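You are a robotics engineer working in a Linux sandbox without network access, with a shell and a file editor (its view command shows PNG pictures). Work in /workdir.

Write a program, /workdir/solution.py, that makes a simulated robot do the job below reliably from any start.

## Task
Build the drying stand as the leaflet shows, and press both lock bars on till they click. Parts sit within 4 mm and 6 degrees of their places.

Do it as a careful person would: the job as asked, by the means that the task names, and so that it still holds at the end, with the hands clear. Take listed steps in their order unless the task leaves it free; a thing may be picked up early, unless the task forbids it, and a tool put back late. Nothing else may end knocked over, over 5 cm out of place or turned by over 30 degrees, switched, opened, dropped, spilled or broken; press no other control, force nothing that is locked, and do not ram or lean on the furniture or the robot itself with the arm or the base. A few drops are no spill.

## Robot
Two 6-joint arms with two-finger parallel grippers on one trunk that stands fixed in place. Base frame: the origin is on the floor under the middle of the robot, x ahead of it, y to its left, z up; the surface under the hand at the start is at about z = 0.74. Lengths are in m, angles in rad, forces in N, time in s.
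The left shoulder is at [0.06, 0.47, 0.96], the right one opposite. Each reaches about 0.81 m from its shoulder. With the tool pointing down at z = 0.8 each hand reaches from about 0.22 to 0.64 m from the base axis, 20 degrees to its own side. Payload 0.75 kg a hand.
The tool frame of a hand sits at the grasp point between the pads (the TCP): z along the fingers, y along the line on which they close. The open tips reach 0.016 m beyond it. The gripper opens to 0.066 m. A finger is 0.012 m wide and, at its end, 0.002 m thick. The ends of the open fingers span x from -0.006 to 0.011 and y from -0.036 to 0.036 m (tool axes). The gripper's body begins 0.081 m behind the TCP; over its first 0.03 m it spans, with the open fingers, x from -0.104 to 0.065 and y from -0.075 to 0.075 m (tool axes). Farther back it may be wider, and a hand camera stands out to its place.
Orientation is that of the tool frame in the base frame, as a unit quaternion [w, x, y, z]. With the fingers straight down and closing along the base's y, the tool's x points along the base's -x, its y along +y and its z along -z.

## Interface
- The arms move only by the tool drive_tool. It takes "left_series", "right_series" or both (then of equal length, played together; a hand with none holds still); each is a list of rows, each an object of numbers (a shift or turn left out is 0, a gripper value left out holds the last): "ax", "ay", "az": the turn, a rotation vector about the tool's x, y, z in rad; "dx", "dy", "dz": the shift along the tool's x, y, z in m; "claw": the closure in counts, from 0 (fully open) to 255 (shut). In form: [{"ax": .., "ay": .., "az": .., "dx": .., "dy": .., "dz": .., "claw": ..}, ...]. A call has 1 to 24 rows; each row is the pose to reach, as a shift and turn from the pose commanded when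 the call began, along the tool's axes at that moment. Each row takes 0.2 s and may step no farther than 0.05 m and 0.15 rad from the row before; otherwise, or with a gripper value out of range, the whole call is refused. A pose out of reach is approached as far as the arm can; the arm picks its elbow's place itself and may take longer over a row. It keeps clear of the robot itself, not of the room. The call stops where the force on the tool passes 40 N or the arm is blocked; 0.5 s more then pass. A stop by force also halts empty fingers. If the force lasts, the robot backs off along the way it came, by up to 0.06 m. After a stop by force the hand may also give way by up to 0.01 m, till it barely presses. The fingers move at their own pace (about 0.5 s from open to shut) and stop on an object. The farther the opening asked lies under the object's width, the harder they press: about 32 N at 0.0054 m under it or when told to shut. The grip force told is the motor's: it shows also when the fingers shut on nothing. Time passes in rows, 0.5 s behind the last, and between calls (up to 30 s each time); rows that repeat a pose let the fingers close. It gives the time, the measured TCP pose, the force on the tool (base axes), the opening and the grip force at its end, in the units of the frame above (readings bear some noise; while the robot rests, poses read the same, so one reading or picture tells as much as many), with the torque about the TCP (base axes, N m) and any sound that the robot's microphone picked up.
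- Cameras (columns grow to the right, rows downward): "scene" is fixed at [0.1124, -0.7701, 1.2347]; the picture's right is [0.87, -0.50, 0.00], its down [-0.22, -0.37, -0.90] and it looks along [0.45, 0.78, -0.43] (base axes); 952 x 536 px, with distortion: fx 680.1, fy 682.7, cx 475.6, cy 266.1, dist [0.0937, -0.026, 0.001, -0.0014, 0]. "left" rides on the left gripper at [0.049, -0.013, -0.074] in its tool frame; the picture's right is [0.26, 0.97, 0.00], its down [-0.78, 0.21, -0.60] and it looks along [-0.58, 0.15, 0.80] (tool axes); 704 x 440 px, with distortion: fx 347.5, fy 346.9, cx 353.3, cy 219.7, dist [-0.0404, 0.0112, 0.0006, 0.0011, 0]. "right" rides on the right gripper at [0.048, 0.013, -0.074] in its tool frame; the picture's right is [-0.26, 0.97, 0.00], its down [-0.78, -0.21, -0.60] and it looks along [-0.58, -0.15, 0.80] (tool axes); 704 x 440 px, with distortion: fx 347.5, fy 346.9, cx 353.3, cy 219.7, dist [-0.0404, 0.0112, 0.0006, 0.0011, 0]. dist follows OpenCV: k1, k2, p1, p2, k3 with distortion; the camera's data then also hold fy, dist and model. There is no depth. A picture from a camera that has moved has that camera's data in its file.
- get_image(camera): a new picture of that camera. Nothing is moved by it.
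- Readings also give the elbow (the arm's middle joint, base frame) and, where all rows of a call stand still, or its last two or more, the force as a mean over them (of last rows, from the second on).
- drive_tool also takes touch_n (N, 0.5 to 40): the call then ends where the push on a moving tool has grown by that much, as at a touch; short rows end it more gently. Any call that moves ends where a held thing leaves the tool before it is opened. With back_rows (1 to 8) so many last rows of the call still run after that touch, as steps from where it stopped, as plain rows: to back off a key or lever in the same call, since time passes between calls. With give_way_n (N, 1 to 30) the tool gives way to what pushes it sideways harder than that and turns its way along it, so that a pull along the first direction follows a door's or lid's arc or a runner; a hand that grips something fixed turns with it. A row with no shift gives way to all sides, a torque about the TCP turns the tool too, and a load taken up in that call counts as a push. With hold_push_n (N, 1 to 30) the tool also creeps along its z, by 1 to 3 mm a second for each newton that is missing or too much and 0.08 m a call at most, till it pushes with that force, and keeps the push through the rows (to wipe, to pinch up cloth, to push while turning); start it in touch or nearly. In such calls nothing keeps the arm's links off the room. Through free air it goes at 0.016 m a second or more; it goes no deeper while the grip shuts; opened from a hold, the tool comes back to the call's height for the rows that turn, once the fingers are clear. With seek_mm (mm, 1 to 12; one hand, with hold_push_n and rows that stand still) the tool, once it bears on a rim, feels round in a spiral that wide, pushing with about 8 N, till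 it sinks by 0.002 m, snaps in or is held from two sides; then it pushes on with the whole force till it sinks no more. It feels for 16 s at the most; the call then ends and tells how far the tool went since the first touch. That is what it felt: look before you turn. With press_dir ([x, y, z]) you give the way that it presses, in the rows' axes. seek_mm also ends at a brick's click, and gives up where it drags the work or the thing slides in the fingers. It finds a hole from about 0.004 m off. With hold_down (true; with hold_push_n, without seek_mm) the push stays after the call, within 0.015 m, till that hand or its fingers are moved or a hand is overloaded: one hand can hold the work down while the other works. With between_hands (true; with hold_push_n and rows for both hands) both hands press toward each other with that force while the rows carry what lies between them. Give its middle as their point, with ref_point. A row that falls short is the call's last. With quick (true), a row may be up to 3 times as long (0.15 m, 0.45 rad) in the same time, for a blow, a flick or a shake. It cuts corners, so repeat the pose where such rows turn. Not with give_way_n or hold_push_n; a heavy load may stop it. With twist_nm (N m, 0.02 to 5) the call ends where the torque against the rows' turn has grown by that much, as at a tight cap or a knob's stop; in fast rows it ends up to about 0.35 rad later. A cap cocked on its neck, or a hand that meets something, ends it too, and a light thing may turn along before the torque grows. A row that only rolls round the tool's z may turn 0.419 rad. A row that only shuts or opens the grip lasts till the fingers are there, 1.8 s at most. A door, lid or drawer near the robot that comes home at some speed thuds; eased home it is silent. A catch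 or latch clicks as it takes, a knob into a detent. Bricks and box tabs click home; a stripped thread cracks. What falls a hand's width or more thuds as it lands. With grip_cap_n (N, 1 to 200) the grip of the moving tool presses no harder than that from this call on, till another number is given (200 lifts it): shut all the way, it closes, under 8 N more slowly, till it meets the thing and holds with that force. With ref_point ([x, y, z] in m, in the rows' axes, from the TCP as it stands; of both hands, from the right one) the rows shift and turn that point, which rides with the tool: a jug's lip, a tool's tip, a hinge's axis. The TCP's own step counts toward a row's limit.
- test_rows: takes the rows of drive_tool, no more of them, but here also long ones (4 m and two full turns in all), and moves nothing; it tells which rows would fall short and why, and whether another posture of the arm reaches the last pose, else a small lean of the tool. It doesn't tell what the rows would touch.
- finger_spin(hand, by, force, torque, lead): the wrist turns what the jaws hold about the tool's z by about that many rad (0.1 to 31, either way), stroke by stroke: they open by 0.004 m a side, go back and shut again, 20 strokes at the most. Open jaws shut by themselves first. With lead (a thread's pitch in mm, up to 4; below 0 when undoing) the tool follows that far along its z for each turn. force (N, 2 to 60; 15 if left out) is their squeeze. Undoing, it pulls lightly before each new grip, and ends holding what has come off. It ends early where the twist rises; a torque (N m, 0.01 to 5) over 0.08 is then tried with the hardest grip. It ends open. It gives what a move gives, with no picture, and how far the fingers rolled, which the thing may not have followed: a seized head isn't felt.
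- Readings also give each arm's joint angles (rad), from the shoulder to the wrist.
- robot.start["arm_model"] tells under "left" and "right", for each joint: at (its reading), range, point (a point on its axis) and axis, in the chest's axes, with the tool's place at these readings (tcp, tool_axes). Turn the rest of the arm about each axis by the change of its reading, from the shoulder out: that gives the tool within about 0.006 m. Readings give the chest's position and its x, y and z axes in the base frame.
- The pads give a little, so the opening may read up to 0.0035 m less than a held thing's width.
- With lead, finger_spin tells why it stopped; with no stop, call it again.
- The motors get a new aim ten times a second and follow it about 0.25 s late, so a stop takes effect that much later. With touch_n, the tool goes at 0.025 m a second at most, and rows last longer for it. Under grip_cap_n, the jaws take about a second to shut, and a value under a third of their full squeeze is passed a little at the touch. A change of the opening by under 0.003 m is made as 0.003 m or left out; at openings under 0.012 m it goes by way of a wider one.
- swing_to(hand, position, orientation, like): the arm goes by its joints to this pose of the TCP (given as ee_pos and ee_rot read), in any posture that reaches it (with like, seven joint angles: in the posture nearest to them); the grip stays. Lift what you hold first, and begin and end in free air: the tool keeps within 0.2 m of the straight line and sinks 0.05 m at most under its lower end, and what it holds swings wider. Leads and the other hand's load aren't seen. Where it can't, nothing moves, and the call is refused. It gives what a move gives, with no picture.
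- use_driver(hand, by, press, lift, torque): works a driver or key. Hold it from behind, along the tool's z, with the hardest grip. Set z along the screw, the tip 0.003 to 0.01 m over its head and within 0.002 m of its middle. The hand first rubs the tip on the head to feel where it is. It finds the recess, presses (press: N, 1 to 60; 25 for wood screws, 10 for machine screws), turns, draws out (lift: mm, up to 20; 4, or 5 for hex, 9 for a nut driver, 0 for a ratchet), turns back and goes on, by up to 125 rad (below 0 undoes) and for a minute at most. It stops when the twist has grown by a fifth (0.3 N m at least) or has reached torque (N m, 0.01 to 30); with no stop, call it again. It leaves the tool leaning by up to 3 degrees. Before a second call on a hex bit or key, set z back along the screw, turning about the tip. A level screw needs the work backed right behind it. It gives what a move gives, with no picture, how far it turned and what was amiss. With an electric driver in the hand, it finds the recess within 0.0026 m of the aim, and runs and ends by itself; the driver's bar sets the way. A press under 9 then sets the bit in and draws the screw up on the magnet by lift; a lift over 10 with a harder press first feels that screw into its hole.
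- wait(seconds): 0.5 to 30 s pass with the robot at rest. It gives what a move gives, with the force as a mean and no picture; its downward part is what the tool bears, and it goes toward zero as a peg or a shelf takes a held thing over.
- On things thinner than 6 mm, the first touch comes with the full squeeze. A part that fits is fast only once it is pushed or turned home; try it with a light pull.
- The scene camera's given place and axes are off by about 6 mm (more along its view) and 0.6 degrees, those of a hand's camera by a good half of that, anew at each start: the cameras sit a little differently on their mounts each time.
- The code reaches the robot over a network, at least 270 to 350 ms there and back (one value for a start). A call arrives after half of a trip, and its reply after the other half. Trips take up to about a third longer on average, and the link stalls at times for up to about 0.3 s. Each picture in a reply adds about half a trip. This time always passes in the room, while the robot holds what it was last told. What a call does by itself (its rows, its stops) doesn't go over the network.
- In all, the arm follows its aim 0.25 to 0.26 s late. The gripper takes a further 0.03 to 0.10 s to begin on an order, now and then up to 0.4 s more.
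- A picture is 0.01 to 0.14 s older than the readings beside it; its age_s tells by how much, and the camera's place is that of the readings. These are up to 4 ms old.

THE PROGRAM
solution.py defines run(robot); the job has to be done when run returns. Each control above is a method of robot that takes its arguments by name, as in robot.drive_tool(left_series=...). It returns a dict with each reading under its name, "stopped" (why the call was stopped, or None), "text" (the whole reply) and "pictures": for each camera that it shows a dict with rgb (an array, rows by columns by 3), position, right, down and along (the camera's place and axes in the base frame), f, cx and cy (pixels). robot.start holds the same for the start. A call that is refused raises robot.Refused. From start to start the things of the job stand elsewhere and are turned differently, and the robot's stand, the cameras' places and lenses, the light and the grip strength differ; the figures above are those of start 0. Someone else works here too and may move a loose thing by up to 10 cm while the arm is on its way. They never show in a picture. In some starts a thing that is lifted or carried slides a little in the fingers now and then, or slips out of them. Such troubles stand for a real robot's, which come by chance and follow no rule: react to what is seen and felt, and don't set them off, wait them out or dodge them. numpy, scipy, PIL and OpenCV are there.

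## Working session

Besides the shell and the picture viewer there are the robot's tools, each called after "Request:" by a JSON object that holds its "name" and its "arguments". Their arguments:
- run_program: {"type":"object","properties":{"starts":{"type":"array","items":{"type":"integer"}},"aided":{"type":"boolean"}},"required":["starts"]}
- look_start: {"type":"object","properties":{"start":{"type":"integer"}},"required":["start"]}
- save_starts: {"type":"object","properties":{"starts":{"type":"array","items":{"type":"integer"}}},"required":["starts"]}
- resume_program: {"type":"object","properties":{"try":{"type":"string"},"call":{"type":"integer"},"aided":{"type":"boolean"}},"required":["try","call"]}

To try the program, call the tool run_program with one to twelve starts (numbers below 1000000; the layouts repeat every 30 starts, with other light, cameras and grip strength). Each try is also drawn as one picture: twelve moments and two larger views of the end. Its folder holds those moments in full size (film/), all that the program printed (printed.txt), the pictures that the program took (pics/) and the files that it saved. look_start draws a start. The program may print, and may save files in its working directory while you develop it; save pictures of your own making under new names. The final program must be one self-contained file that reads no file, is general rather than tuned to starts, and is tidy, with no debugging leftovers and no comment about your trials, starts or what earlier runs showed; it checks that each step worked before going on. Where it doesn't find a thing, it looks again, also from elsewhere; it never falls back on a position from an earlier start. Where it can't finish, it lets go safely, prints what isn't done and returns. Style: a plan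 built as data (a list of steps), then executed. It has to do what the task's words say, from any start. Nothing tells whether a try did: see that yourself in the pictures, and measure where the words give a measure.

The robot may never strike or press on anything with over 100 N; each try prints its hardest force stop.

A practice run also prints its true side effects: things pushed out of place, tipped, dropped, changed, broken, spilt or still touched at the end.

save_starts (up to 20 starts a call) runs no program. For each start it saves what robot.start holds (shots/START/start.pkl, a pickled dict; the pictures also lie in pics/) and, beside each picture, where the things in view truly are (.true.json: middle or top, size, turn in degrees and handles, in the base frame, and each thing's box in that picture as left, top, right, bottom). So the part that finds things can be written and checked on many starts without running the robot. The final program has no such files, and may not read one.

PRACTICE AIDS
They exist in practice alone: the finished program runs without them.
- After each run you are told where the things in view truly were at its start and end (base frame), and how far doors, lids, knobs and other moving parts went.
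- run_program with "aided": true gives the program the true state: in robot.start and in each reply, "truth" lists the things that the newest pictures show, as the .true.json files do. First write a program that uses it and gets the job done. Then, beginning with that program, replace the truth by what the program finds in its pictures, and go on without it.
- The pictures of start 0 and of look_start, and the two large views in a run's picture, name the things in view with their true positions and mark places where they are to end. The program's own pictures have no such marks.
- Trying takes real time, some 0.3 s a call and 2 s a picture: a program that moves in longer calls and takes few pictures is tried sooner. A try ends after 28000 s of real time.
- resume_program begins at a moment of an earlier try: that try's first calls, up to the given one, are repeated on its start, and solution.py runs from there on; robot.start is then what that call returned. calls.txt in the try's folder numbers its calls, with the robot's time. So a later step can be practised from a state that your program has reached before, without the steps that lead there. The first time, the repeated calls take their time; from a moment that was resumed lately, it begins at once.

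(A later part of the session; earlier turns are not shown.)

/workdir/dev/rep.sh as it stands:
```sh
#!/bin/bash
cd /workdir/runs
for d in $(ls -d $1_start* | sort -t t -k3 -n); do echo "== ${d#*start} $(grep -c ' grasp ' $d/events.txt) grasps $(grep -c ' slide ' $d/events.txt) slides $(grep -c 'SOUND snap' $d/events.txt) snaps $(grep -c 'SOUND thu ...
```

Request:
{"name": "run_program", "arguments": {"starts": [1,3,5,6,10,11,12,13,16,18], "aided": true}}

```text
start 1: the program ran to its end; ended at 1134 s after 472 calls; force stops 0; side effects: none; picture: runs/028_start1/film.png
truly, at the start (base frame, m): bamboo stand base middle [0.593, -0.044, 0.758], turned -83.0 degrees; drip tray middle [0.318, -0.04, 0.76], turned -88.0 degrees; stand upright middle [0.325, -0.248, 0.752], turned 3.0 degrees; stand upright middle [0.521, -0.248, 0.752], turned 3.0 degrees; bamboo rail middle [0.403, 0.219, 0.756], turned 0.0 degrees; bamboo rail middle [0.403, 0.185, 0.756], turned 0.0 degrees; bamboo rail middle [0.403, 0.151, 0.756], turned 0.0 degrees; bamboo rail middle [0.403, 0.117, 0.756], turned 0.0 degrees; lock bar middle [0.318, 0.076, 0.753], turned -90.0 degrees; lock bar middle [0.318, -0.156, 0.753], turned -90.0 degrees; stand parts board middle [0.423, -0.04, 0.748], turned -90.0 degrees; yellow t-shirt middle [0.471, 0.399, 0.772], its own corners (two of the hem, then the upper outer ends) [[0.392, 0.395, 0.741], [0.464, 0.403, 0.741], [0.52, 0.301, 0.741], [0.416, 0.476, 0.741]], the middle of its top edge [0.555, 0.377, 0.745], 20% lying open
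truly, at the end (base frame, m): bamboo stand base middle [0.434, -0.084, 0.758], turned -28.0 degrees; drip tray middle [0.434, -0.084, 0.779], turned -28.0 degrees; stand upright middle [0.346, -0.036, 0.834], turned -28.0 degrees; stand upright middle [0.522, -0.131, 0.834], turned -28.0 degrees; bamboo rail middle [0.412, -0.126, 0.9], turned 152.0 degrees; bamboo rail middle [0.443, -0.07, 0.9], turned 152.0 degrees; bamboo rail middle [0.428, -0.099, 0.9], turned -28.0 degrees; bamboo rail middle [0.457, -0.042, 0.9], turned -28.0 degrees; lock bar middle [0.346, -0.036, 0.916], turned 152.0 degrees; lock bar middle [0.522, -0.131, 0.916], turned -28.0 degrees; yellow t-shirt middle [0.471, 0.399, 0.772], its own corners (two of the hem, then the upper outer ends) [[0.392, 0.395, 0.741], [0.464, 0.403, 0.741], [0.52, 0.301, 0.741], [0.416, 0.476, 0.741]], the middle of its top edge [0.555, 0.377, 0.745], 20% lying open

start 3: the program ran to its end; ended at 1438 s after 547 calls; force stops 0; side effects: none; picture: runs/028_start3/film.png
truly, at the start (base frame, m): bamboo stand base middle [0.483, -0.04, 0.758], turned -90.0 degrees; drip tray middle [0.345, -0.044, 0.76], turned -88.0 degrees; stand upright middle [0.326, -0.248, 0.752], turned 2.0 degrees; stand upright middle [0.522, -0.248, 0.752], turned 2.0 degrees; bamboo rail middle [0.403, 0.219, 0.756], turned 0.0 degrees; bamboo rail middle [0.403, 0.185, 0.756], turned 0.0 degrees; bamboo rail middle [0.403, 0.151, 0.756], turned 0.0 degrees; bamboo rail middle [0.403, 0.117, 0.756], turned 0.0 degrees; lock bar middle [0.318, 0.076, 0.753], turned -90.0 degrees; lock bar middle [0.318, -0.156, 0.753], turned -90.0 degrees; stand parts board middle [0.423, -0.04, 0.748], turned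 -90.0 degrees; yellow t-shirt middle [0.471, 0.4, 0.772], its own corners (two of the hem, then the upper outer ends) [[0.392, 0.395, 0.741], [0.464, 0.404, 0.741], [0.52, 0.301, 0.741], [0.416, 0.476, 0.741]], the middle of its top edge [0.555, 0.377, 0.745], 20% lying open
truly, at the end (base frame, m): bamboo stand base middle [0.483, -0.04, 0.758], turned -90.0 degrees; drip tray middle [0.483, -0.04, 0.779], turned -90.0 degrees; stand upright middle [0.483, 0.06, 0.835], turned -90.0 degrees; stand upright middle [0.483, -0.14, 0.834], turned 90.0 degrees; bamboo rail middle [0.531, -0.041, 0.9], turned 90.0 degrees; bamboo rail middle [0.435, -0.042, 0.9], turned 90.0 degrees; bamboo rail middle [0.467, -0.039, 0.9], turned -90.0 degrees; bamboo rail middle [0.499, -0.042, 0.9], turned -90.0 degrees; lock bar middle [0.483, 0.059, 0.916], turned -90.0 degrees; lock bar middle [0.483, -0.14, 0.916], turned -90.0 degrees; yellow t-shirt middle [0.471, 0.4, 0.772], its own corners (two of the hem, then the upper outer ends) [[0.392, 0.395, 0.741], [0.464, 0.404, 0.741], [0.52, 0.301, 0.741], [0.416, 0.476, 0.741]], the middle of its top edge [0.555, 0.377, 0.745], 20% lying open

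start 5: the program ran to its end; ended at 915 s after 401 calls; force stops 0; side effects: none; picture: runs/028_start5/film.png
truly, at the start (base frame, m): bamboo stand base middle [0.591, -0.075, 0.758], turned -10.0 degrees; drip tray middle [0.368, -0.09, 0.76], turned -88.0 degrees; stand upright middle [0.375, -0.298, 0.752], turned 2.0 degrees; stand upright middle [0.571, -0.298, 0.752], turned 2.0 degrees; bamboo rail middle [0.453, 0.169, 0.756], turned 0.0 degrees; bamboo rail middle [0.453, 0.135, 0.756], turned 0.0 degrees; bamboo rail middle [0.453, 0.101, 0.756], turned 0.0 degrees; bamboo rail middle [0.453, 0.067, 0.756], turned 0.0 degrees; lock bar middle [0.368, 0.026, 0.753], turned -90.0 degrees; lock bar middle [0.368, -0.206, 0.753], turned -90.0 degrees; stand parts board middle [0.473, -0.09, 0.748], turned -90.0 degrees; yellow t-shirt middle [0.521, 0.349, 0.772], its own corners (two of the hem, then the upper outer ends) [[0.442, 0.345, 0.741], [0.514, 0.353, 0.741], [0.57, 0.251, 0.741], [0.466, 0.426, 0.741]], the middle of its top edge [0.605, 0.327, 0.745], 20% lying open
truly, at the end (base frame, m): bamboo stand base middle [0.441, -0.084, 0.758], turned -2.0 degrees; drip tray middle [0.441, -0.083, 0.779], turned 178.0 degrees; stand upright middle [0.541, -0.087, 0.834], turned -2.0 degrees; stand upright middle [0.342, -0.08, 0.834], turned -2.0 degrees; bamboo rail middle [0.444, -0.036, 0.9], turned -2.0 degrees; bamboo rail middle [0.443, -0.068, 0.9], turned -2.0 degrees; bamboo rail middle [0.441, -0.1, 0.9], turned -2.0 degrees; bamboo rail middle [0.44, -0.132, 0.9], turned -2.0 degrees; lock bar middle [0.342, -0.08, 0.916], turned 178.0 degrees; lock bar middle [0.541, -0.087, 0.916], turned -1.0 degrees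; yellow t-shirt middle [0.521, 0.349, 0.772], its own corners (two of the hem, then the upper outer ends) [[0.442, 0.345, 0.741], [0.514, 0.353, 0.741], [0.57, 0.251, 0.741], [0.466, 0.426, 0.741]], the middle of its top edge [0.605, 0.327, 0.745], 20% lying open; stand parts board middle [0.473, -0.09, 0.748], turned -90.0 degrees

start 6: the program ran to its end; ended at 1801 s after 613 calls; force stops 0; side effects: none; picture: runs/028_start6/film.png
truly, at the start (base frame, m): bamboo stand base middle [0.545, -0.039, 0.758], turned 177.0 degrees; drip tray middle [0.318, -0.04, 0.76], turned -88.0 degrees; stand upright middle [0.326, -0.248, 0.752], turned 4.0 degrees; stand upright middle [0.522, -0.248, 0.752], turned 4.0 degrees; bamboo rail middle [0.468, 0.261, 0.748], turned -178.0 degrees; bamboo rail middle [0.403, 0.185, 0.756], turned 0.0 degrees; bamboo rail middle [0.403, 0.151, 0.756], turned 0.0 degrees; bamboo rail middle [0.403, 0.117, 0.756], turned 0.0 degrees; lock bar middle [0.538, -0.149, 0.753], turned -96.0 degrees; lock bar middle [0.318, -0.156, 0.753], turned -90.0 degrees; stand parts board middle [0.423, -0.04, 0.748], turned -90.0 degrees; yellow t-shirt middle [0.471, 0.4, 0.772], its own corners (two of the hem, then the upper outer ends) [[0.392, 0.395, 0.741], [0.464, 0.404, 0.741], [0.52, 0.301, 0.741], [0.416, 0.476, 0.741]], the middle of its top edge [0.555, 0.377, 0.745], 20% lying open
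truly, at the end (base frame, m): bamboo stand base middle [0.358, -0.016, 0.758], turned 176.0 degrees; drip tray middle [0.357, -0.016, 0.779], turned 176.0 degrees; stand upright middle [0.457, -0.023, 0.834], turned -4.0 degrees; stand upright middle [0.258, -0.009, 0.834], turned -4.0 degrees; bamboo rail middle [0.356, -0.064, 0.9], turned -4.0 degrees; bamboo rail middle [0.359, 0.0, 0.9], turned -4.0 degrees; bamboo rail middle [0.356, -0.032, 0.9], turned 176.0 degrees; bamboo rail middle [0.361, 0.032, 0.9], turned -4.0 degrees; lock bar middle [0.258, -0.009, 0.916], turned 175.0 degrees; lock bar middle [0.458, -0.023, 0.916], turned 176.0 degrees; yellow t-shirt middle [0.471, 0.4, 0.772], its own corners (two of the hem, then the upper outer ends) [[0.392, 0.395, 0.741], [0.464, 0.404, 0.741], [0.52, 0.301, 0.741], [0.416, 0.476, 0.741]], the middle of its top edge [0.555, 0.377, 0.745], 20% lying open

start 10: the program ran to its end; ended at 3037 s after 754 calls; force stops 0; side effects: none; picture: runs/028_start10/film.png
truly, at the start (base frame, m): bamboo stand base middle [0.583, -0.09, 0.758], turned -90.0 degrees; drip tray middle [0.418, -0.09, 0.76], turned -88.0 degrees; stand upright middle [0.425, -0.298, 0.752], turned 2.0 degrees; stand upright middle [0.621, -0.298, 0.752], turned 2.0 degrees; bamboo rail middle [0.477, 0.194, 0.751], turned -176.0 degrees; bamboo rail middle [0.503, 0.135, 0.756], turned 0.0 degrees; bamboo rail middle [0.503, 0.101, 0.756], turned 0.0 degrees; bamboo rail middle [0.503, 0.067, 0.756], turned 0.0 degrees; lock bar middle [0.418, 0.026, 0.753], turned -90.0 degrees; lock bar middle [0.418, -0.206, 0.753], turned -90.0 degrees; stand parts board middle [0.523, -0.09, 0.748], turned -90.0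 degrees
truly, at the end (base frame, m): bamboo stand base middle [0.541, -0.083, 0.758], turned -110.0 degrees; drip tray middle [0.541, -0.083, 0.779], turned -110.0 degrees; stand upright middle [0.615, 0.076, 0.772], turned -171.0 degrees; stand upright middle [0.506, -0.177, 0.834], turned 69.0 degrees; bamboo rail middle [0.477, 0.193, 0.751], turned -176.0 degrees; bamboo rail middle [0.503, 0.133, 0.757], turned 0.0 degrees; bamboo rail middle [0.511, 0.1, 0.758], turned 0.0 degrees; bamboo rail middle [0.503, 0.067, 0.755], turned 0.0 degrees; lock bar middle [0.418, 0.026, 0.753], turned -90.0 degrees; lock bar middle [0.418, -0.206, 0.753], turned -90.0 degrees; yellow t-shirt middle [0.571, 0.349, 0.772], its own corners (two of the hem, then the upper outer ends) [[0.492, 0.345, 0.741], [0.564, 0.353, 0.741], [0.62, 0.251, 0.741], [0.516, 0.426, 0.741]], the middle of its top edge [0.655, 0.327, 0.745], 20% lying open

start 11: the program ran to its end; ended at 1254 s after 479 calls; force stops 0; side effects: none; picture: runs/028_start11/film.png
truly, at the start (base frame, m): bamboo stand base middle [0.533, 0.06, 0.758], turned -90.0 degrees; drip tray middle [0.362, 0.079, 0.76], turned 8.0 degrees; stand upright middle [0.375, -0.148, 0.752], turned 2.0 degrees; stand upright middle [0.571, -0.148, 0.752], turned 2.0 degrees; bamboo rail middle [0.453, 0.319, 0.756], turned 0.0 degrees; bamboo rail middle [0.453, 0.285, 0.756], turned 0.0 degrees; bamboo rail middle [0.453, 0.251, 0.756], turned 0.0 degrees; bamboo rail middle [0.453, 0.217, 0.756], turned 0.0 degrees; lock bar middle [0.368, 0.176, 0.753], turned -90.0 degrees; lock bar middle [0.368, -0.056, 0.753], turned -90.0 degrees; stand parts board middle [0.473, 0.06, 0.748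], turned -90.0 degrees; yellow t-shirt middle [0.521, 0.499, 0.772], its own corners (two of the hem, then the upper outer ends) [[0.442, 0.495, 0.741], [0.514, 0.503, 0.741], [0.57, 0.401, 0.741], [0.466, 0.576, 0.741]], the middle of its top edge [0.605, 0.477, 0.745], 20% lying open
truly, at the end (base frame, m): bamboo stand base middle [0.533, 0.06, 0.758], turned -90.0 degrees; drip tray middle [0.534, 0.061, 0.779], turned 90.0 degrees; stand upright middle [0.533, -0.04, 0.834], turned 90.0 degrees; stand upright middle [0.533, 0.16, 0.834], turned -90.0 degrees; bamboo rail middle [0.517, 0.06, 0.9], turned 90.0 degrees; bamboo rail middle [0.549, 0.061, 0.9], turned -90.0 degrees; bamboo rail middle [0.485, 0.06, 0.9], turned -90.0 degrees; bamboo rail middle [0.581, 0.06, 0.9], turned 90.0 degrees; lock bar middle [0.533, 0.16, 0.916], turned -90.0 degrees; lock bar middle [0.533, -0.04, 0.916], turned -90.0 degrees; yellow t-shirt middle [0.521, 0.499, 0.772], its own corners (two of the hem, then the upper outer ends) [[0.442, 0.495, 0.741], [0.514, 0.503, 0.741], [0.57, 0.401, 0.741], [0.466, 0.576, 0.741]], the middle of its top edge [0.605, 0.477, 0.745], 20% lying open
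truly, parts that move: blue mailer right front ear turns from 90 (shut) to 0 (open) degrees: -0 at the start, -0 to -0 on the way, -0 at the end; blue mailer front wall turns from 90 (shut) to 0 (open) degrees: 0 at the start, 0 to 0 on the way, 0 at the end; blue mailer right outer wall turns from 90 (shut) to 0 (open) degrees: 0 at the start, 0 to 0 on the way, 0 at the end; blue mailer right wall top turns from 90 (shut) to 0 (open) degrees: 0 at the start, 0 to 0 on the way, 0 at the end; blue mailer back wall turns from 90 (shut) to 0 (open) degrees: -0 at the start, -0 to -0 on the way, -0 at the end; blue mailer right inner wall turns from 90 (shut) to 0 (open) degrees: 0 at the start, 0 to 0 on the way, 0 at the end

start 12: the program ran to its end; ended at 1606 s after 422 calls; force stops 0; side effects: none; picture: runs/028_start12/film.png
truly, at the start (base frame, m): bamboo stand base middle [0.583, -0.09, 0.758], turned -90.0 degrees; drip tray middle [0.418, -0.09, 0.76], turned -88.0 degrees; stand upright middle [0.426, -0.298, 0.752], turned 2.0 degrees; stand upright middle [0.622, -0.298, 0.752], turned 2.0 degrees; bamboo rail middle [0.532, 0.219, 0.748], turned 5.0 degrees; bamboo rail middle [0.503, 0.135, 0.756], turned 0.0 degrees; bamboo rail middle [0.503, 0.101, 0.756], turned 0.0 degrees; bamboo rail middle [0.503, 0.067, 0.756], turned 0.0 degrees; lock bar middle [0.418, 0.026, 0.753], turned -90.0 degrees; lock bar middle [0.418, -0.206, 0.753], turned -90.0 degrees; stand parts board middle [0.523, -0.09, 0.748], turned -90.0 degrees
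truly, at the end (base frame, m): bamboo stand base middle [0.538, -0.087, 0.758], turned -111.0 degrees; drip tray middle [0.538, -0.087, 0.779], turned -110.0 degrees; stand upright middle [0.573, 0.007, 0.834], turned 69.0 degrees; stand upright middle [0.631, -0.167, 0.765], turned 151.0 degrees; bamboo rail middle [0.532, 0.219, 0.748], turned 5.0 degrees; bamboo rail middle [0.503, 0.135, 0.755], turned 0.0 degrees; bamboo rail middle [0.503, 0.101, 0.755], turned 0.0 degrees; bamboo rail middle [0.503, 0.067, 0.755], turned 0.0 degrees; lock bar middle [0.418, 0.026, 0.753], turned -90.0 degrees; lock bar middle [0.418, -0.206, 0.753], turned -90.0 degrees; yellow t-shirt middle [0.571, 0.35, 0.772], its own corners (two of the hem, then the upper outer ends) [[0.492, 0.345, 0.741], [0.564, 0.354, 0.741], [0.62, 0.252, 0.741], [0.516, 0.426, 0.741]], the middle of its top edge [0.655, 0.327, 0.745], 20% lying open
truly, parts that move: blue mailer right inner wall turns from 90 (shut) to 0 (open) degrees: 0 at the start, 0 to 0 on the way, 0 at the end

start 13: the program ran to its end; ended at 1327 s after 500 calls; force stops 0; side effects: none; picture: runs/028_start13/film.png
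truly, at the start (base frame, m): bamboo stand base middle [0.598, 0.069, 0.758], turned -8.0 degrees; drip tray middle [0.368, 0.06, 0.76], turned -88.0 degrees; stand upright middle [0.375, -0.148, 0.752], turned 2.0 degrees; stand upright middle [0.571, -0.148, 0.752], turned 2.0 degrees; bamboo rail middle [0.453, 0.319, 0.756], turned 0.0 degrees; bamboo rail middle [0.453, 0.285, 0.756], turned 0.0 degrees; bamboo rail middle [0.453, 0.251, 0.756], turned 0.0 degrees; bamboo rail middle [0.453, 0.217, 0.756], turned 0.0 degrees; lock bar middle [0.368, 0.176, 0.753], turned -90.0 degrees; lock bar middle [0.368, -0.056, 0.753], turned -90.0 degrees; yellow t-shirt middle [0.521, 0.499, 0.772], its own corners (two of the hem, then the upper outer ends) [[0.442, 0.495, 0.741], [0.514, 0.503, 0.741], [0.57, 0.401, 0.741], [0.466, 0.576, 0.741]], the middle of its top edge [0.605, 0.477, 0.745], 20% lying open; stand parts board middle [0.473, 0.06, 0.748], turned -90.0 degrees
truly, at the end (base frame, m): bamboo stand base middle [0.455, 0.071, 0.758], turned 14.0 degrees; drip tray middle [0.455, 0.071, 0.779], turned 14.0 degrees; stand upright middle [0.552, 0.096, 0.834], turned 14.0 degrees; stand upright middle [0.358, 0.046, 0.834], turned 14.0 degrees; bamboo rail middle [0.453, 0.319, 0.755], turned 0.0 degrees; bamboo rail middle [0.725, 0.117, 0.748], turned 86.0 degrees; bamboo rail middle [0.453, 0.251, 0.755], turned 0.0 degrees; bamboo rail middle [0.453, 0.217, 0.755], turned 0.0 degrees; lock bar middle [0.368, 0.176, 0.753], turned -90.0 degrees; lock bar middle [0.368, -0.056, 0.753], turned -90.0 degrees; yellow t-shirt middle [0.521, 0.499, 0.772], its own corners (two of the hem, then the upper outer ends) [[0.442, 0.495, 0.741], [0.514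, 0.503, 0.741], [0.57, 0.401, 0.741], [0.466, 0.576, 0.741]], the middle of its top edge [0.605, 0.477, 0.745], 20% lying open

start 16: the program ran to its end; ended at 1058 s after 435 calls; force stops 0; side effects: none; picture: runs/028_start16/film.png
truly, at the start (base frame, m): bamboo stand base middle [0.533, -0.09, 0.758], turned -90.0 degrees; drip tray middle [0.368, -0.09, 0.76], turned -88.0 degrees; stand upright middle [0.375, -0.298, 0.752], turned 2.0 degrees; stand upright middle [0.571, -0.298, 0.752], turned 2.0 degrees; bamboo rail middle [0.453, 0.169, 0.756], turned 0.0 degrees; bamboo rail middle [0.462, 0.215, 0.748], turned -178.0 degrees; bamboo rail middle [0.453, 0.101, 0.756], turned 0.0 degrees; bamboo rail middle [0.453, 0.067, 0.756], turned 0.0 degrees; lock bar middle [0.368, 0.026, 0.753], turned -90.0 degrees; lock bar middle [0.368, -0.206, 0.753], turned -90.0 degrees; stand parts board middle [0.473, -0.09, 0.748], turned -90.0 degrees
truly, at the end (base frame, m): bamboo stand base middle [0.533, -0.09, 0.758], turned -90.0 degrees; drip tray middle [0.533, -0.09, 0.779], turned -90.0 degrees; stand upright middle [0.533, -0.19, 0.834], turned 90.0 degrees; stand upright middle [0.533, 0.01, 0.834], turned -90.0 degrees; bamboo rail middle [0.517, -0.089, 0.9], turned -90.0 degrees; bamboo rail middle [0.485, -0.09, 0.9], turned 90.0 degrees; bamboo rail middle [0.549, -0.09, 0.9], turned -90.0 degrees; bamboo rail middle [0.581, -0.089, 0.9], turned 90.0 degrees; lock bar middle [0.533, -0.19, 0.916], turned -90.0 degrees; lock bar middle [0.533, 0.01, 0.916], turned -90.0 degrees; yellow t-shirt middle [0.521, 0.349, 0.772], its own corners (two of the hem, then the upper outer ends) [[0.442, 0.345, 0.741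], [0.514, 0.353, 0.741], [0.57, 0.251, 0.741], [0.466, 0.426, 0.741]], the middle of its top edge [0.605, 0.327, 0.745], 20% lying open; stand parts board middle [0.473, -0.09, 0.748], turned -90.0 degrees
truly, parts that move: blue mailer right inner wall turns from 90 (shut) to 0 (open) degrees: 0 at the start, 0 to 0 on the way, 0 at the end; blue mailer right wall top turns from 90 (shut) to 0 (open) degrees: 0 at the start, 0 to 0 on the way, 0 at the end; blue mailer right outer wall turns from 90 (shut) to 0 (open) degrees: 0 at the start, 0 to 0 on the way, 0 at the end

start 18: the program ran to its end; ended at 1257 s after 532 calls; force stops 0; side effects: none; picture: runs/028_start18/film.png
truly, at the start (base frame, m): bamboo stand base middle [0.515, -0.089, 0.758], turned 81.0 degrees; drip tray middle [0.318, -0.09, 0.76], turned -88.0 degrees; stand upright middle [0.326, -0.298, 0.752], turned 2.0 degrees; stand upright middle [0.522, -0.298, 0.752], turned 2.0 degrees; bamboo rail middle [0.403, 0.169, 0.756], turned 0.0 degrees; bamboo rail middle [0.403, 0.135, 0.756], turned 0.0 degrees; bamboo rail middle [0.403, 0.101, 0.756], turned 0.0 degrees; bamboo rail middle [0.403, 0.067, 0.756], turned 0.0 degrees; lock bar middle [0.318, 0.026, 0.753], turned -90.0 degrees; lock bar middle [0.318, -0.206, 0.753], turned -90.0 degrees; stand parts board middle [0.423, -0.09, 0.748], turned -90.0 degrees; yellow t-shirt middle [0.471, 0.35, 0.772], its own corners (two of the hem, then the upper outer ends) [[0.392, 0.345, 0.741], [0.464, 0.354, 0.741], [0.52, 0.251, 0.741], [0.416, 0.426, 0.741]], the middle of its top edge [0.555, 0.327, 0.745], 20% lying open; drying stand leaflet middle [0.756, -0.111, 0.873], turned -96.0 degrees
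truly, at the end (base frame, m): bamboo stand base middle [0.515, -0.089, 0.758], turned 80.0 degrees; drip tray middle [0.514, -0.09, 0.779], turned 80.0 degrees; stand upright middle [0.531, 0.009, 0.834], turned 80.0 degrees; stand upright middle [0.498, -0.188, 0.834], turned 80.0 degrees; bamboo rail middle [0.467, -0.082, 0.9], turned -100.0 degrees; bamboo rail middle [0.499, -0.086, 0.9], turned 80.0 degrees; bamboo rail middle [0.531, -0.093, 0.9], turned -100.0 degrees; bamboo rail middle [0.562, -0.098, 0.9], turned -100.0 degrees; lock bar middle [0.498, -0.188, 0.916], turned -100.0 degrees; lock bar middle [0.531, 0.009, 0.916], turned -100.0 degrees; yellow t-shirt middle [0.471, 0.35, 0.772], its own corners (two of the hem, then the upper outer ends) [[0.392, 0.345, 0.741], [0.464, 0.354, 0.741], [0.52, 0.251, 0.741], [0.416, 0.426, 0.741]], the middle of its top edge [0.555, 0.327, 0.745], 20% lying open; stand parts board middle [0.423, -0.09, 0.748], turned -90.0 degrees
```

```bash
cd /workdir/dev; ./rep.sh 028 30 | grep -v "between the fingers" | awk '/inject/{printf " +%s",$3; next} {printf "\n%s",$0}' | cut -c1-150; echo; grep -c Traceback ../runs/028_*/events.txt | grep -v :0
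```

```text
== 1 16 grasps 0 slides 2 snaps 1 thuds The stand is built c472 L100 t1133 +tray +rail +bar
== 3 19 grasps 1 slides 2 snaps 3 thuds The stand is built c547 L127 t1438 +upright +upright +rail +bar
      2 set lock bar 2 on its pegs: the bar is not where it was
      1 set lock bar 2 on its pegs: the right arm has no free way
== 5 14 grasps 0 slides 2 snaps 2 thuds The stand is built c401 L86 t914
      1 lay the tray into the base: the tray is not where it was +upright +rail +rail
== 6 19 grasps 0 slides 2 snaps 0 thuds The stand is built c613 L149 t1801 +upright
      1 stand upright 1 in its slot: the upright is not where it was
      1 stand upright 1 in its slot: no hand can bring the upright to its place
      1 stand upright 1 in its slot: the upright is not where it was
      4 stand upright 1 in its slot: no hand can bring the upright to its place +rail +bar
== 10 7 grasps 0 slides 0 snaps 0 thuds Not done: stand up c754 L226 t3037 +upright
      9 stand upright 1 in its slot: no hand can bring the upright to its place
     13 stand upright 2 in its slot: no hand can bring the upright to its place
      1 Not done: stand upright 2 in its slot; lay rail 1 into its notches; lay rail 2 into its notches; lay rail 3 into its notches; lay 
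== 11 16 grasps 0 slides 2 snaps 2 thuds The stand is built c479 L108 t1253
      1 lay the tray into the base: the tray is not where it was +tray +upright +rail +rail +bar
== 12 6 grasps 0 slides 0 snaps 0 thuds Not done: stand up c422 L134 t1605 +upright
     12 stand upright 2 in its slot: no hand can bring the upright to its place
      1 Not done: stand upright 2 in its slot; lay rail 1 into its notches; lay rail 2 into its notches; lay rail 3 into its notches; lay 
== 13 11 grasps 0 slides 0 snaps 1 thuds Not done: lay rail c500 L134 t1327
      1 lay rail 1 into its notches: the rail does not go in +rail
     12 lay rail 1 into its notches: no hand can bring the rail to its place
      1 Not done: lay rail 1 into its notches; lay rail 2 into its notches; lay rail 3 into its notches; lay rail 4 into its notches; set 
== 16 13 grasps 0 slides 2 snaps 1 thuds The stand is built c435 L93 t1058 +upright +rail
== 18 17 grasps 3 slides 2 snaps 2 thuds The stand is built c532 L111 t1256 +upright +rail +rail +rail
```

```bash
cd /workdir/dev && ls src && wc -l src/* && ./build.sh final && wc -l ../solution.py && cat src/k_job.py
```

```text
a_geom.py
b_shapes.py
c_filter.py
d_vision.py
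e_kin.py
f_world.py
g_space.py
h_rig.py
i_plan.py
j_hands.py
k_job.py
   134 src/a_geom.py
   271 src/b_shapes.py
    92 src/c_filter.py
   232 src/d_vision.py
   168 src/e_kin.py
   466 src/f_world.py
    87 src/g_space.py
   115 src/h_rig.py
   418 src/i_plan.py
   361 src/j_hands.py
   221 src/k_job.py
  2565 total
2565 ../solution.py
2565 ../solution.py
# --------------------------------------------------------------------------
# The job
# --------------------------------------------------------------------------

class Job(Hands):
    """The checks and the actions that the plan is made of."""

    def __init__(self, robot):
        super().__init__(robot)
        self.surprises = {}
        self.arranged, self.locked = set(), set()
        self.intended = None
        self.inspected = False

    def occupants(self, kind):
        """The parts that sit in their seats, by the seat's number. A rail has play along its notches."""
        seated = {}
        for part, (index, seat) in itertools.product(self.planner.parts(), enumerate(SEATS[kind])):
            offset = invert(self.world.base.pose @ seat) @ part.pose
            straight = min(abs(offset[0, 0]), 1 if kind == "rail" else offset[2, 2]) > np.cos(4 * DEG)
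            miss = (apply(offset, part.shape.middle / 2) - part.shape.middle / 2) * [0.4 if kind == "rail" else 1, 1, 1]
            if part.kind == kind and straight and np.linalg.norm(miss) < 3.2 * MM:
                seated[index] = part
        return seated

    def is_sound(self):
        return not self.world.shaken

    def start_afresh(self):
        self.clear()
        self.world.forget()
        self.pictures_taken.clear()
        for name in self.world.arms:
            self.views[name].clear()

    def has_found(self, *kinds):
        return not self.world.lost(*kinds)

    def find(self, *kinds):
        if not self.pictures_taken:
            self.look(*self.arms)
        self.search(*kinds)

    def is_calibrated(self, name):
        return len(self.views[name]) >= 3 and self.surprises[name] < 4 * MM

    def calibrate(self, name):
        """Looks at the board from a new and lower posture, and notes how far off the arm's model was."""
        board, arm, views = self.world.board, self.world.arms[name], self.views[name]
        self.surprises[name] = np.inf
        points = apply(board.pose, patch(0, -0.12 * arm.chain.side, 0.17, 0.17))
        self.overlook([arm], points, [max(0.44 - 0.08 * len(views), 0.28)], [50, 65, 80], views)
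        believed = invert(board.pose) @ arm.hand.pose
        pictures, sightings = self.look(arm)
        self.world.shaken |= len(views) > 6 or not self.world.agrees(sightings)
        self.world.detect(pictures[0])
        self.surprises[name] = apart(believed, invert(board.pose) @ arm.hand.pose)[0]

    def is_arranged(self, *kinds):
        return kinds in self.arranged

    def arrange(self, *kinds):
        move, self.intended = self.planner.base_move(kinds, self.intended)
        if move:
            self.tow(move)
            self.examine(1)
        else:
            self.arranged.add(kinds)

    def examine(self, count):
        """Looks afresh at the base and at all that has been put on it, from that many sides."""
        base, views = self.world.base, []
        parts = [part for part in self.planner.parts() if part.parent is base]
        for part in parts:
            part.unsettle(1, 0.7)
        points = np.concatenate([part.landmarks() for part in [base, *parts]])
        for _ in range(count):
            pictures, sightings = self.look(self.overlook(self.arms, points, [0.27, 0.33, 0.4], [35, 50, 65], views))
            for part in parts:
                if part.found and part not in self.occupants(part.kind).values():
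                    self.world.try_seat(pictures, part, Evidence(sightings, part).share)

    def has_fitted(self, kind, count):
        return len(self.occupants(kind)) >= count

    def fit(self, kind, _):
        """Makes one move toward filling a seat."""
        world = self.world
        self.search(kind)
        seated = self.occupants(kind)
        loose = [part for part in self.planner.parts(*seated.values()) if part.kind == kind]
        if not loose or not world.base.found:
            return
        if any(part.parent for part in loose) and not self.inspected:
            self.inspect()
            return
        loose = [part for part in loose if part.astray or part.parent] or loose
        if loose[0].parent and any(self.occupants(each) for each in {"upright": ["rail"], "rail": ["bar"]}.get(kind, [])):
            self.inspected = False
            raise Trouble(f"the {kind} sits badly under other parts")
        if kind == "bar" and loose[0].astray:
            loose = loose[:1]
            self.find_underside(loose[0])
        move = self.planner.next_move(loose, world.base.pose @ SEATS[kind], seated)
        if move.cost == np.inf:
            for part in loose:
                part.found, part.astray = part.parent is not None, True
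            raise Trouble(f"no hand can bring the {kind} to its place")
        self.inspected = self.rig.clicked = False
        self.pick(move)
        if move.seat is None:
            self.lay_down(move.arm, move.goal)
        else:
            self.insert(move.arm, SEATS[kind][move.seat])
            if kind == "bar" and self.rig.clicked:
                self.locked.add(move.seat)

    def slid_rails(self):
        """The seats whose rails lie off the middle, judged more strictly while no bar is on."""
        limit = 3.0 * MM if self.occupants("bar") else 2.2 * MM
        return {index: rail for index, rail in self.occupants("rail").items()
                if abs((invert(self.world.base.pose) @ rail.pose)[0, 3]) > limit}

    def is_centred(self):
        return not self.slid_rails()

    def hold_in_place(self, seated):
        """The best way to pinch one of some parts in their seats, which are given by number."""
        move = cheapest([self.planner.direct([part], self.world.base.pose @ SEATS[part.kind], index) for index, part in seated.items()])
        if move.cost == np.inf:
            raise Trouble("no hand can reach it")
        self.inspected = self.rig.clicked = False
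        return move

    def centre(self):
        self.slide(self.hold_in_place(self.slid_rails()))
        self.examine(1)

    def has_locked(self, count):
        return len(self.locked) >= count

    def lock(self, _):
        move = self.hold_in_place({index: bar for index, bar in self.occupants("bar").items() if index not in self.locked})
        self.grasp(move)
        self.press(move.arm)
        if self.rig.clicked:
            self.locked.add(move.seat)
        self.release(move.arm, move.roll)

    def is_inspected(self):
        return self.inspected

    def were_rails_inspected(self):
        return self.inspected or self.has_fitted("bar", 1)

    def inspect(self):
        self.examine(2)
        self.inspected = True

    def recover(self):
        """Lays down what is still held, and draws the hands back from what they are close to."""
        for arm in self.arms:
            if self.held(arm):
                self.unload(arm)
            elif not self.space(arm, WIDEST_GAP).allows(arm.joints, 15 * MM) or arm.gap < 5 * MM:
                self.back_off(arm)

    def is_clear(self):
        return all(np.abs(arm.joints - PARKED).max() <= 0.05 and not self.held(arm) for arm in self.arms)

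    def clear(self):
        for arm in self.arms:
            self.park(arm)


# A step is tried till its check holds. An aid only makes the rest easier; a duty is
# part of the job; where a vital step fails, only the last step follows.
Step = collections.namedtuple("Step", "name check action arguments tries role")
AID, DUTY, VITAL = range(3)

PLAN = [
    Step("start afresh if the pictures belie what is believed", Job.is_sound, Job.start_afresh, (), 4, AID),
    Step("find the base", Job.has_found, Job.find, ("board", "base"), 10, VITAL),
    *(Step(f"learn the {name} arm's errors", Job.is_calibrated, Job.calibrate, (name,), 20, AID) for name in ("right", "left")),
    Step("find all parts", Job.has_found, Job.find, tuple(KIT), 4, AID),
    Step("bring the base's recess within reach", Job.is_arranged, Job.arrange, ("tray",), 4, AID),
    Step("lay the tray into the base", Job.has_fitted, Job.fit, ("tray", 1), 14, VITAL),
    Step("bring the base within reach of both hands", Job.is_arranged, Job.arrange, ("upright", "rail", "bar"), 10, AID),
    *(Step(f"stand upright {count} in its slot", Job.has_fitted, Job.fit, ("upright", count), 14, VITAL) for count in (1, 2)),
    Step("keep the laid rails centred", Job.is_centred, Job.centre, (), 8, DUTY),
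    *(Step(f"lay rail {count} into its notches", Job.has_fitted, Job.fit, ("rail", count), 14, VITAL) for count in (1, 2, 3, 4)),
    Step("look the rails over", Job.were_rails_inspected, Job.inspect, (), 3, AID),
    *(Step(f"set lock bar {count} on its pegs", Job.has_fitted, Job.fit, ("bar", count), 14, VITAL) for count in (1, 2)),
    Step("press both lock bars till they click", Job.has_locked, Job.lock, (2,), 5, DUTY),
    Step("look the stand over", Job.is_inspected, Job.inspect, (), 4, DUTY),
    Step("take the hands clear", Job.is_clear, Job.clear, (), 4, DUTY),
]


def next_step(job, tries):
    """The first step that is not done and may still be tried."""
    blocked = False
    for each in PLAN:
        if not each.check(job, *each.arguments):
            if tries[each] < each.tries and (not blocked or each is PLAN[-1]):
                return each
            blocked |= each.role == VITAL
    return None


def run(robot):
    job, tries = Job(robot), collections.Counter()
    while current := next_step(job, tries):
        tries[current] += 1
        try:
            job.recover()
            current.action(job, *current.arguments)
        except Trouble as trouble:
            print(f"{current.name}: {trouble}")
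    undone = [each.name for each in PLAN if each.role != AID and not each.check(job, *each.arguments)]
    print("Not done: " + "; ".join(undone) if undone else "The stand is built, and both lock bars have clicked.")
```

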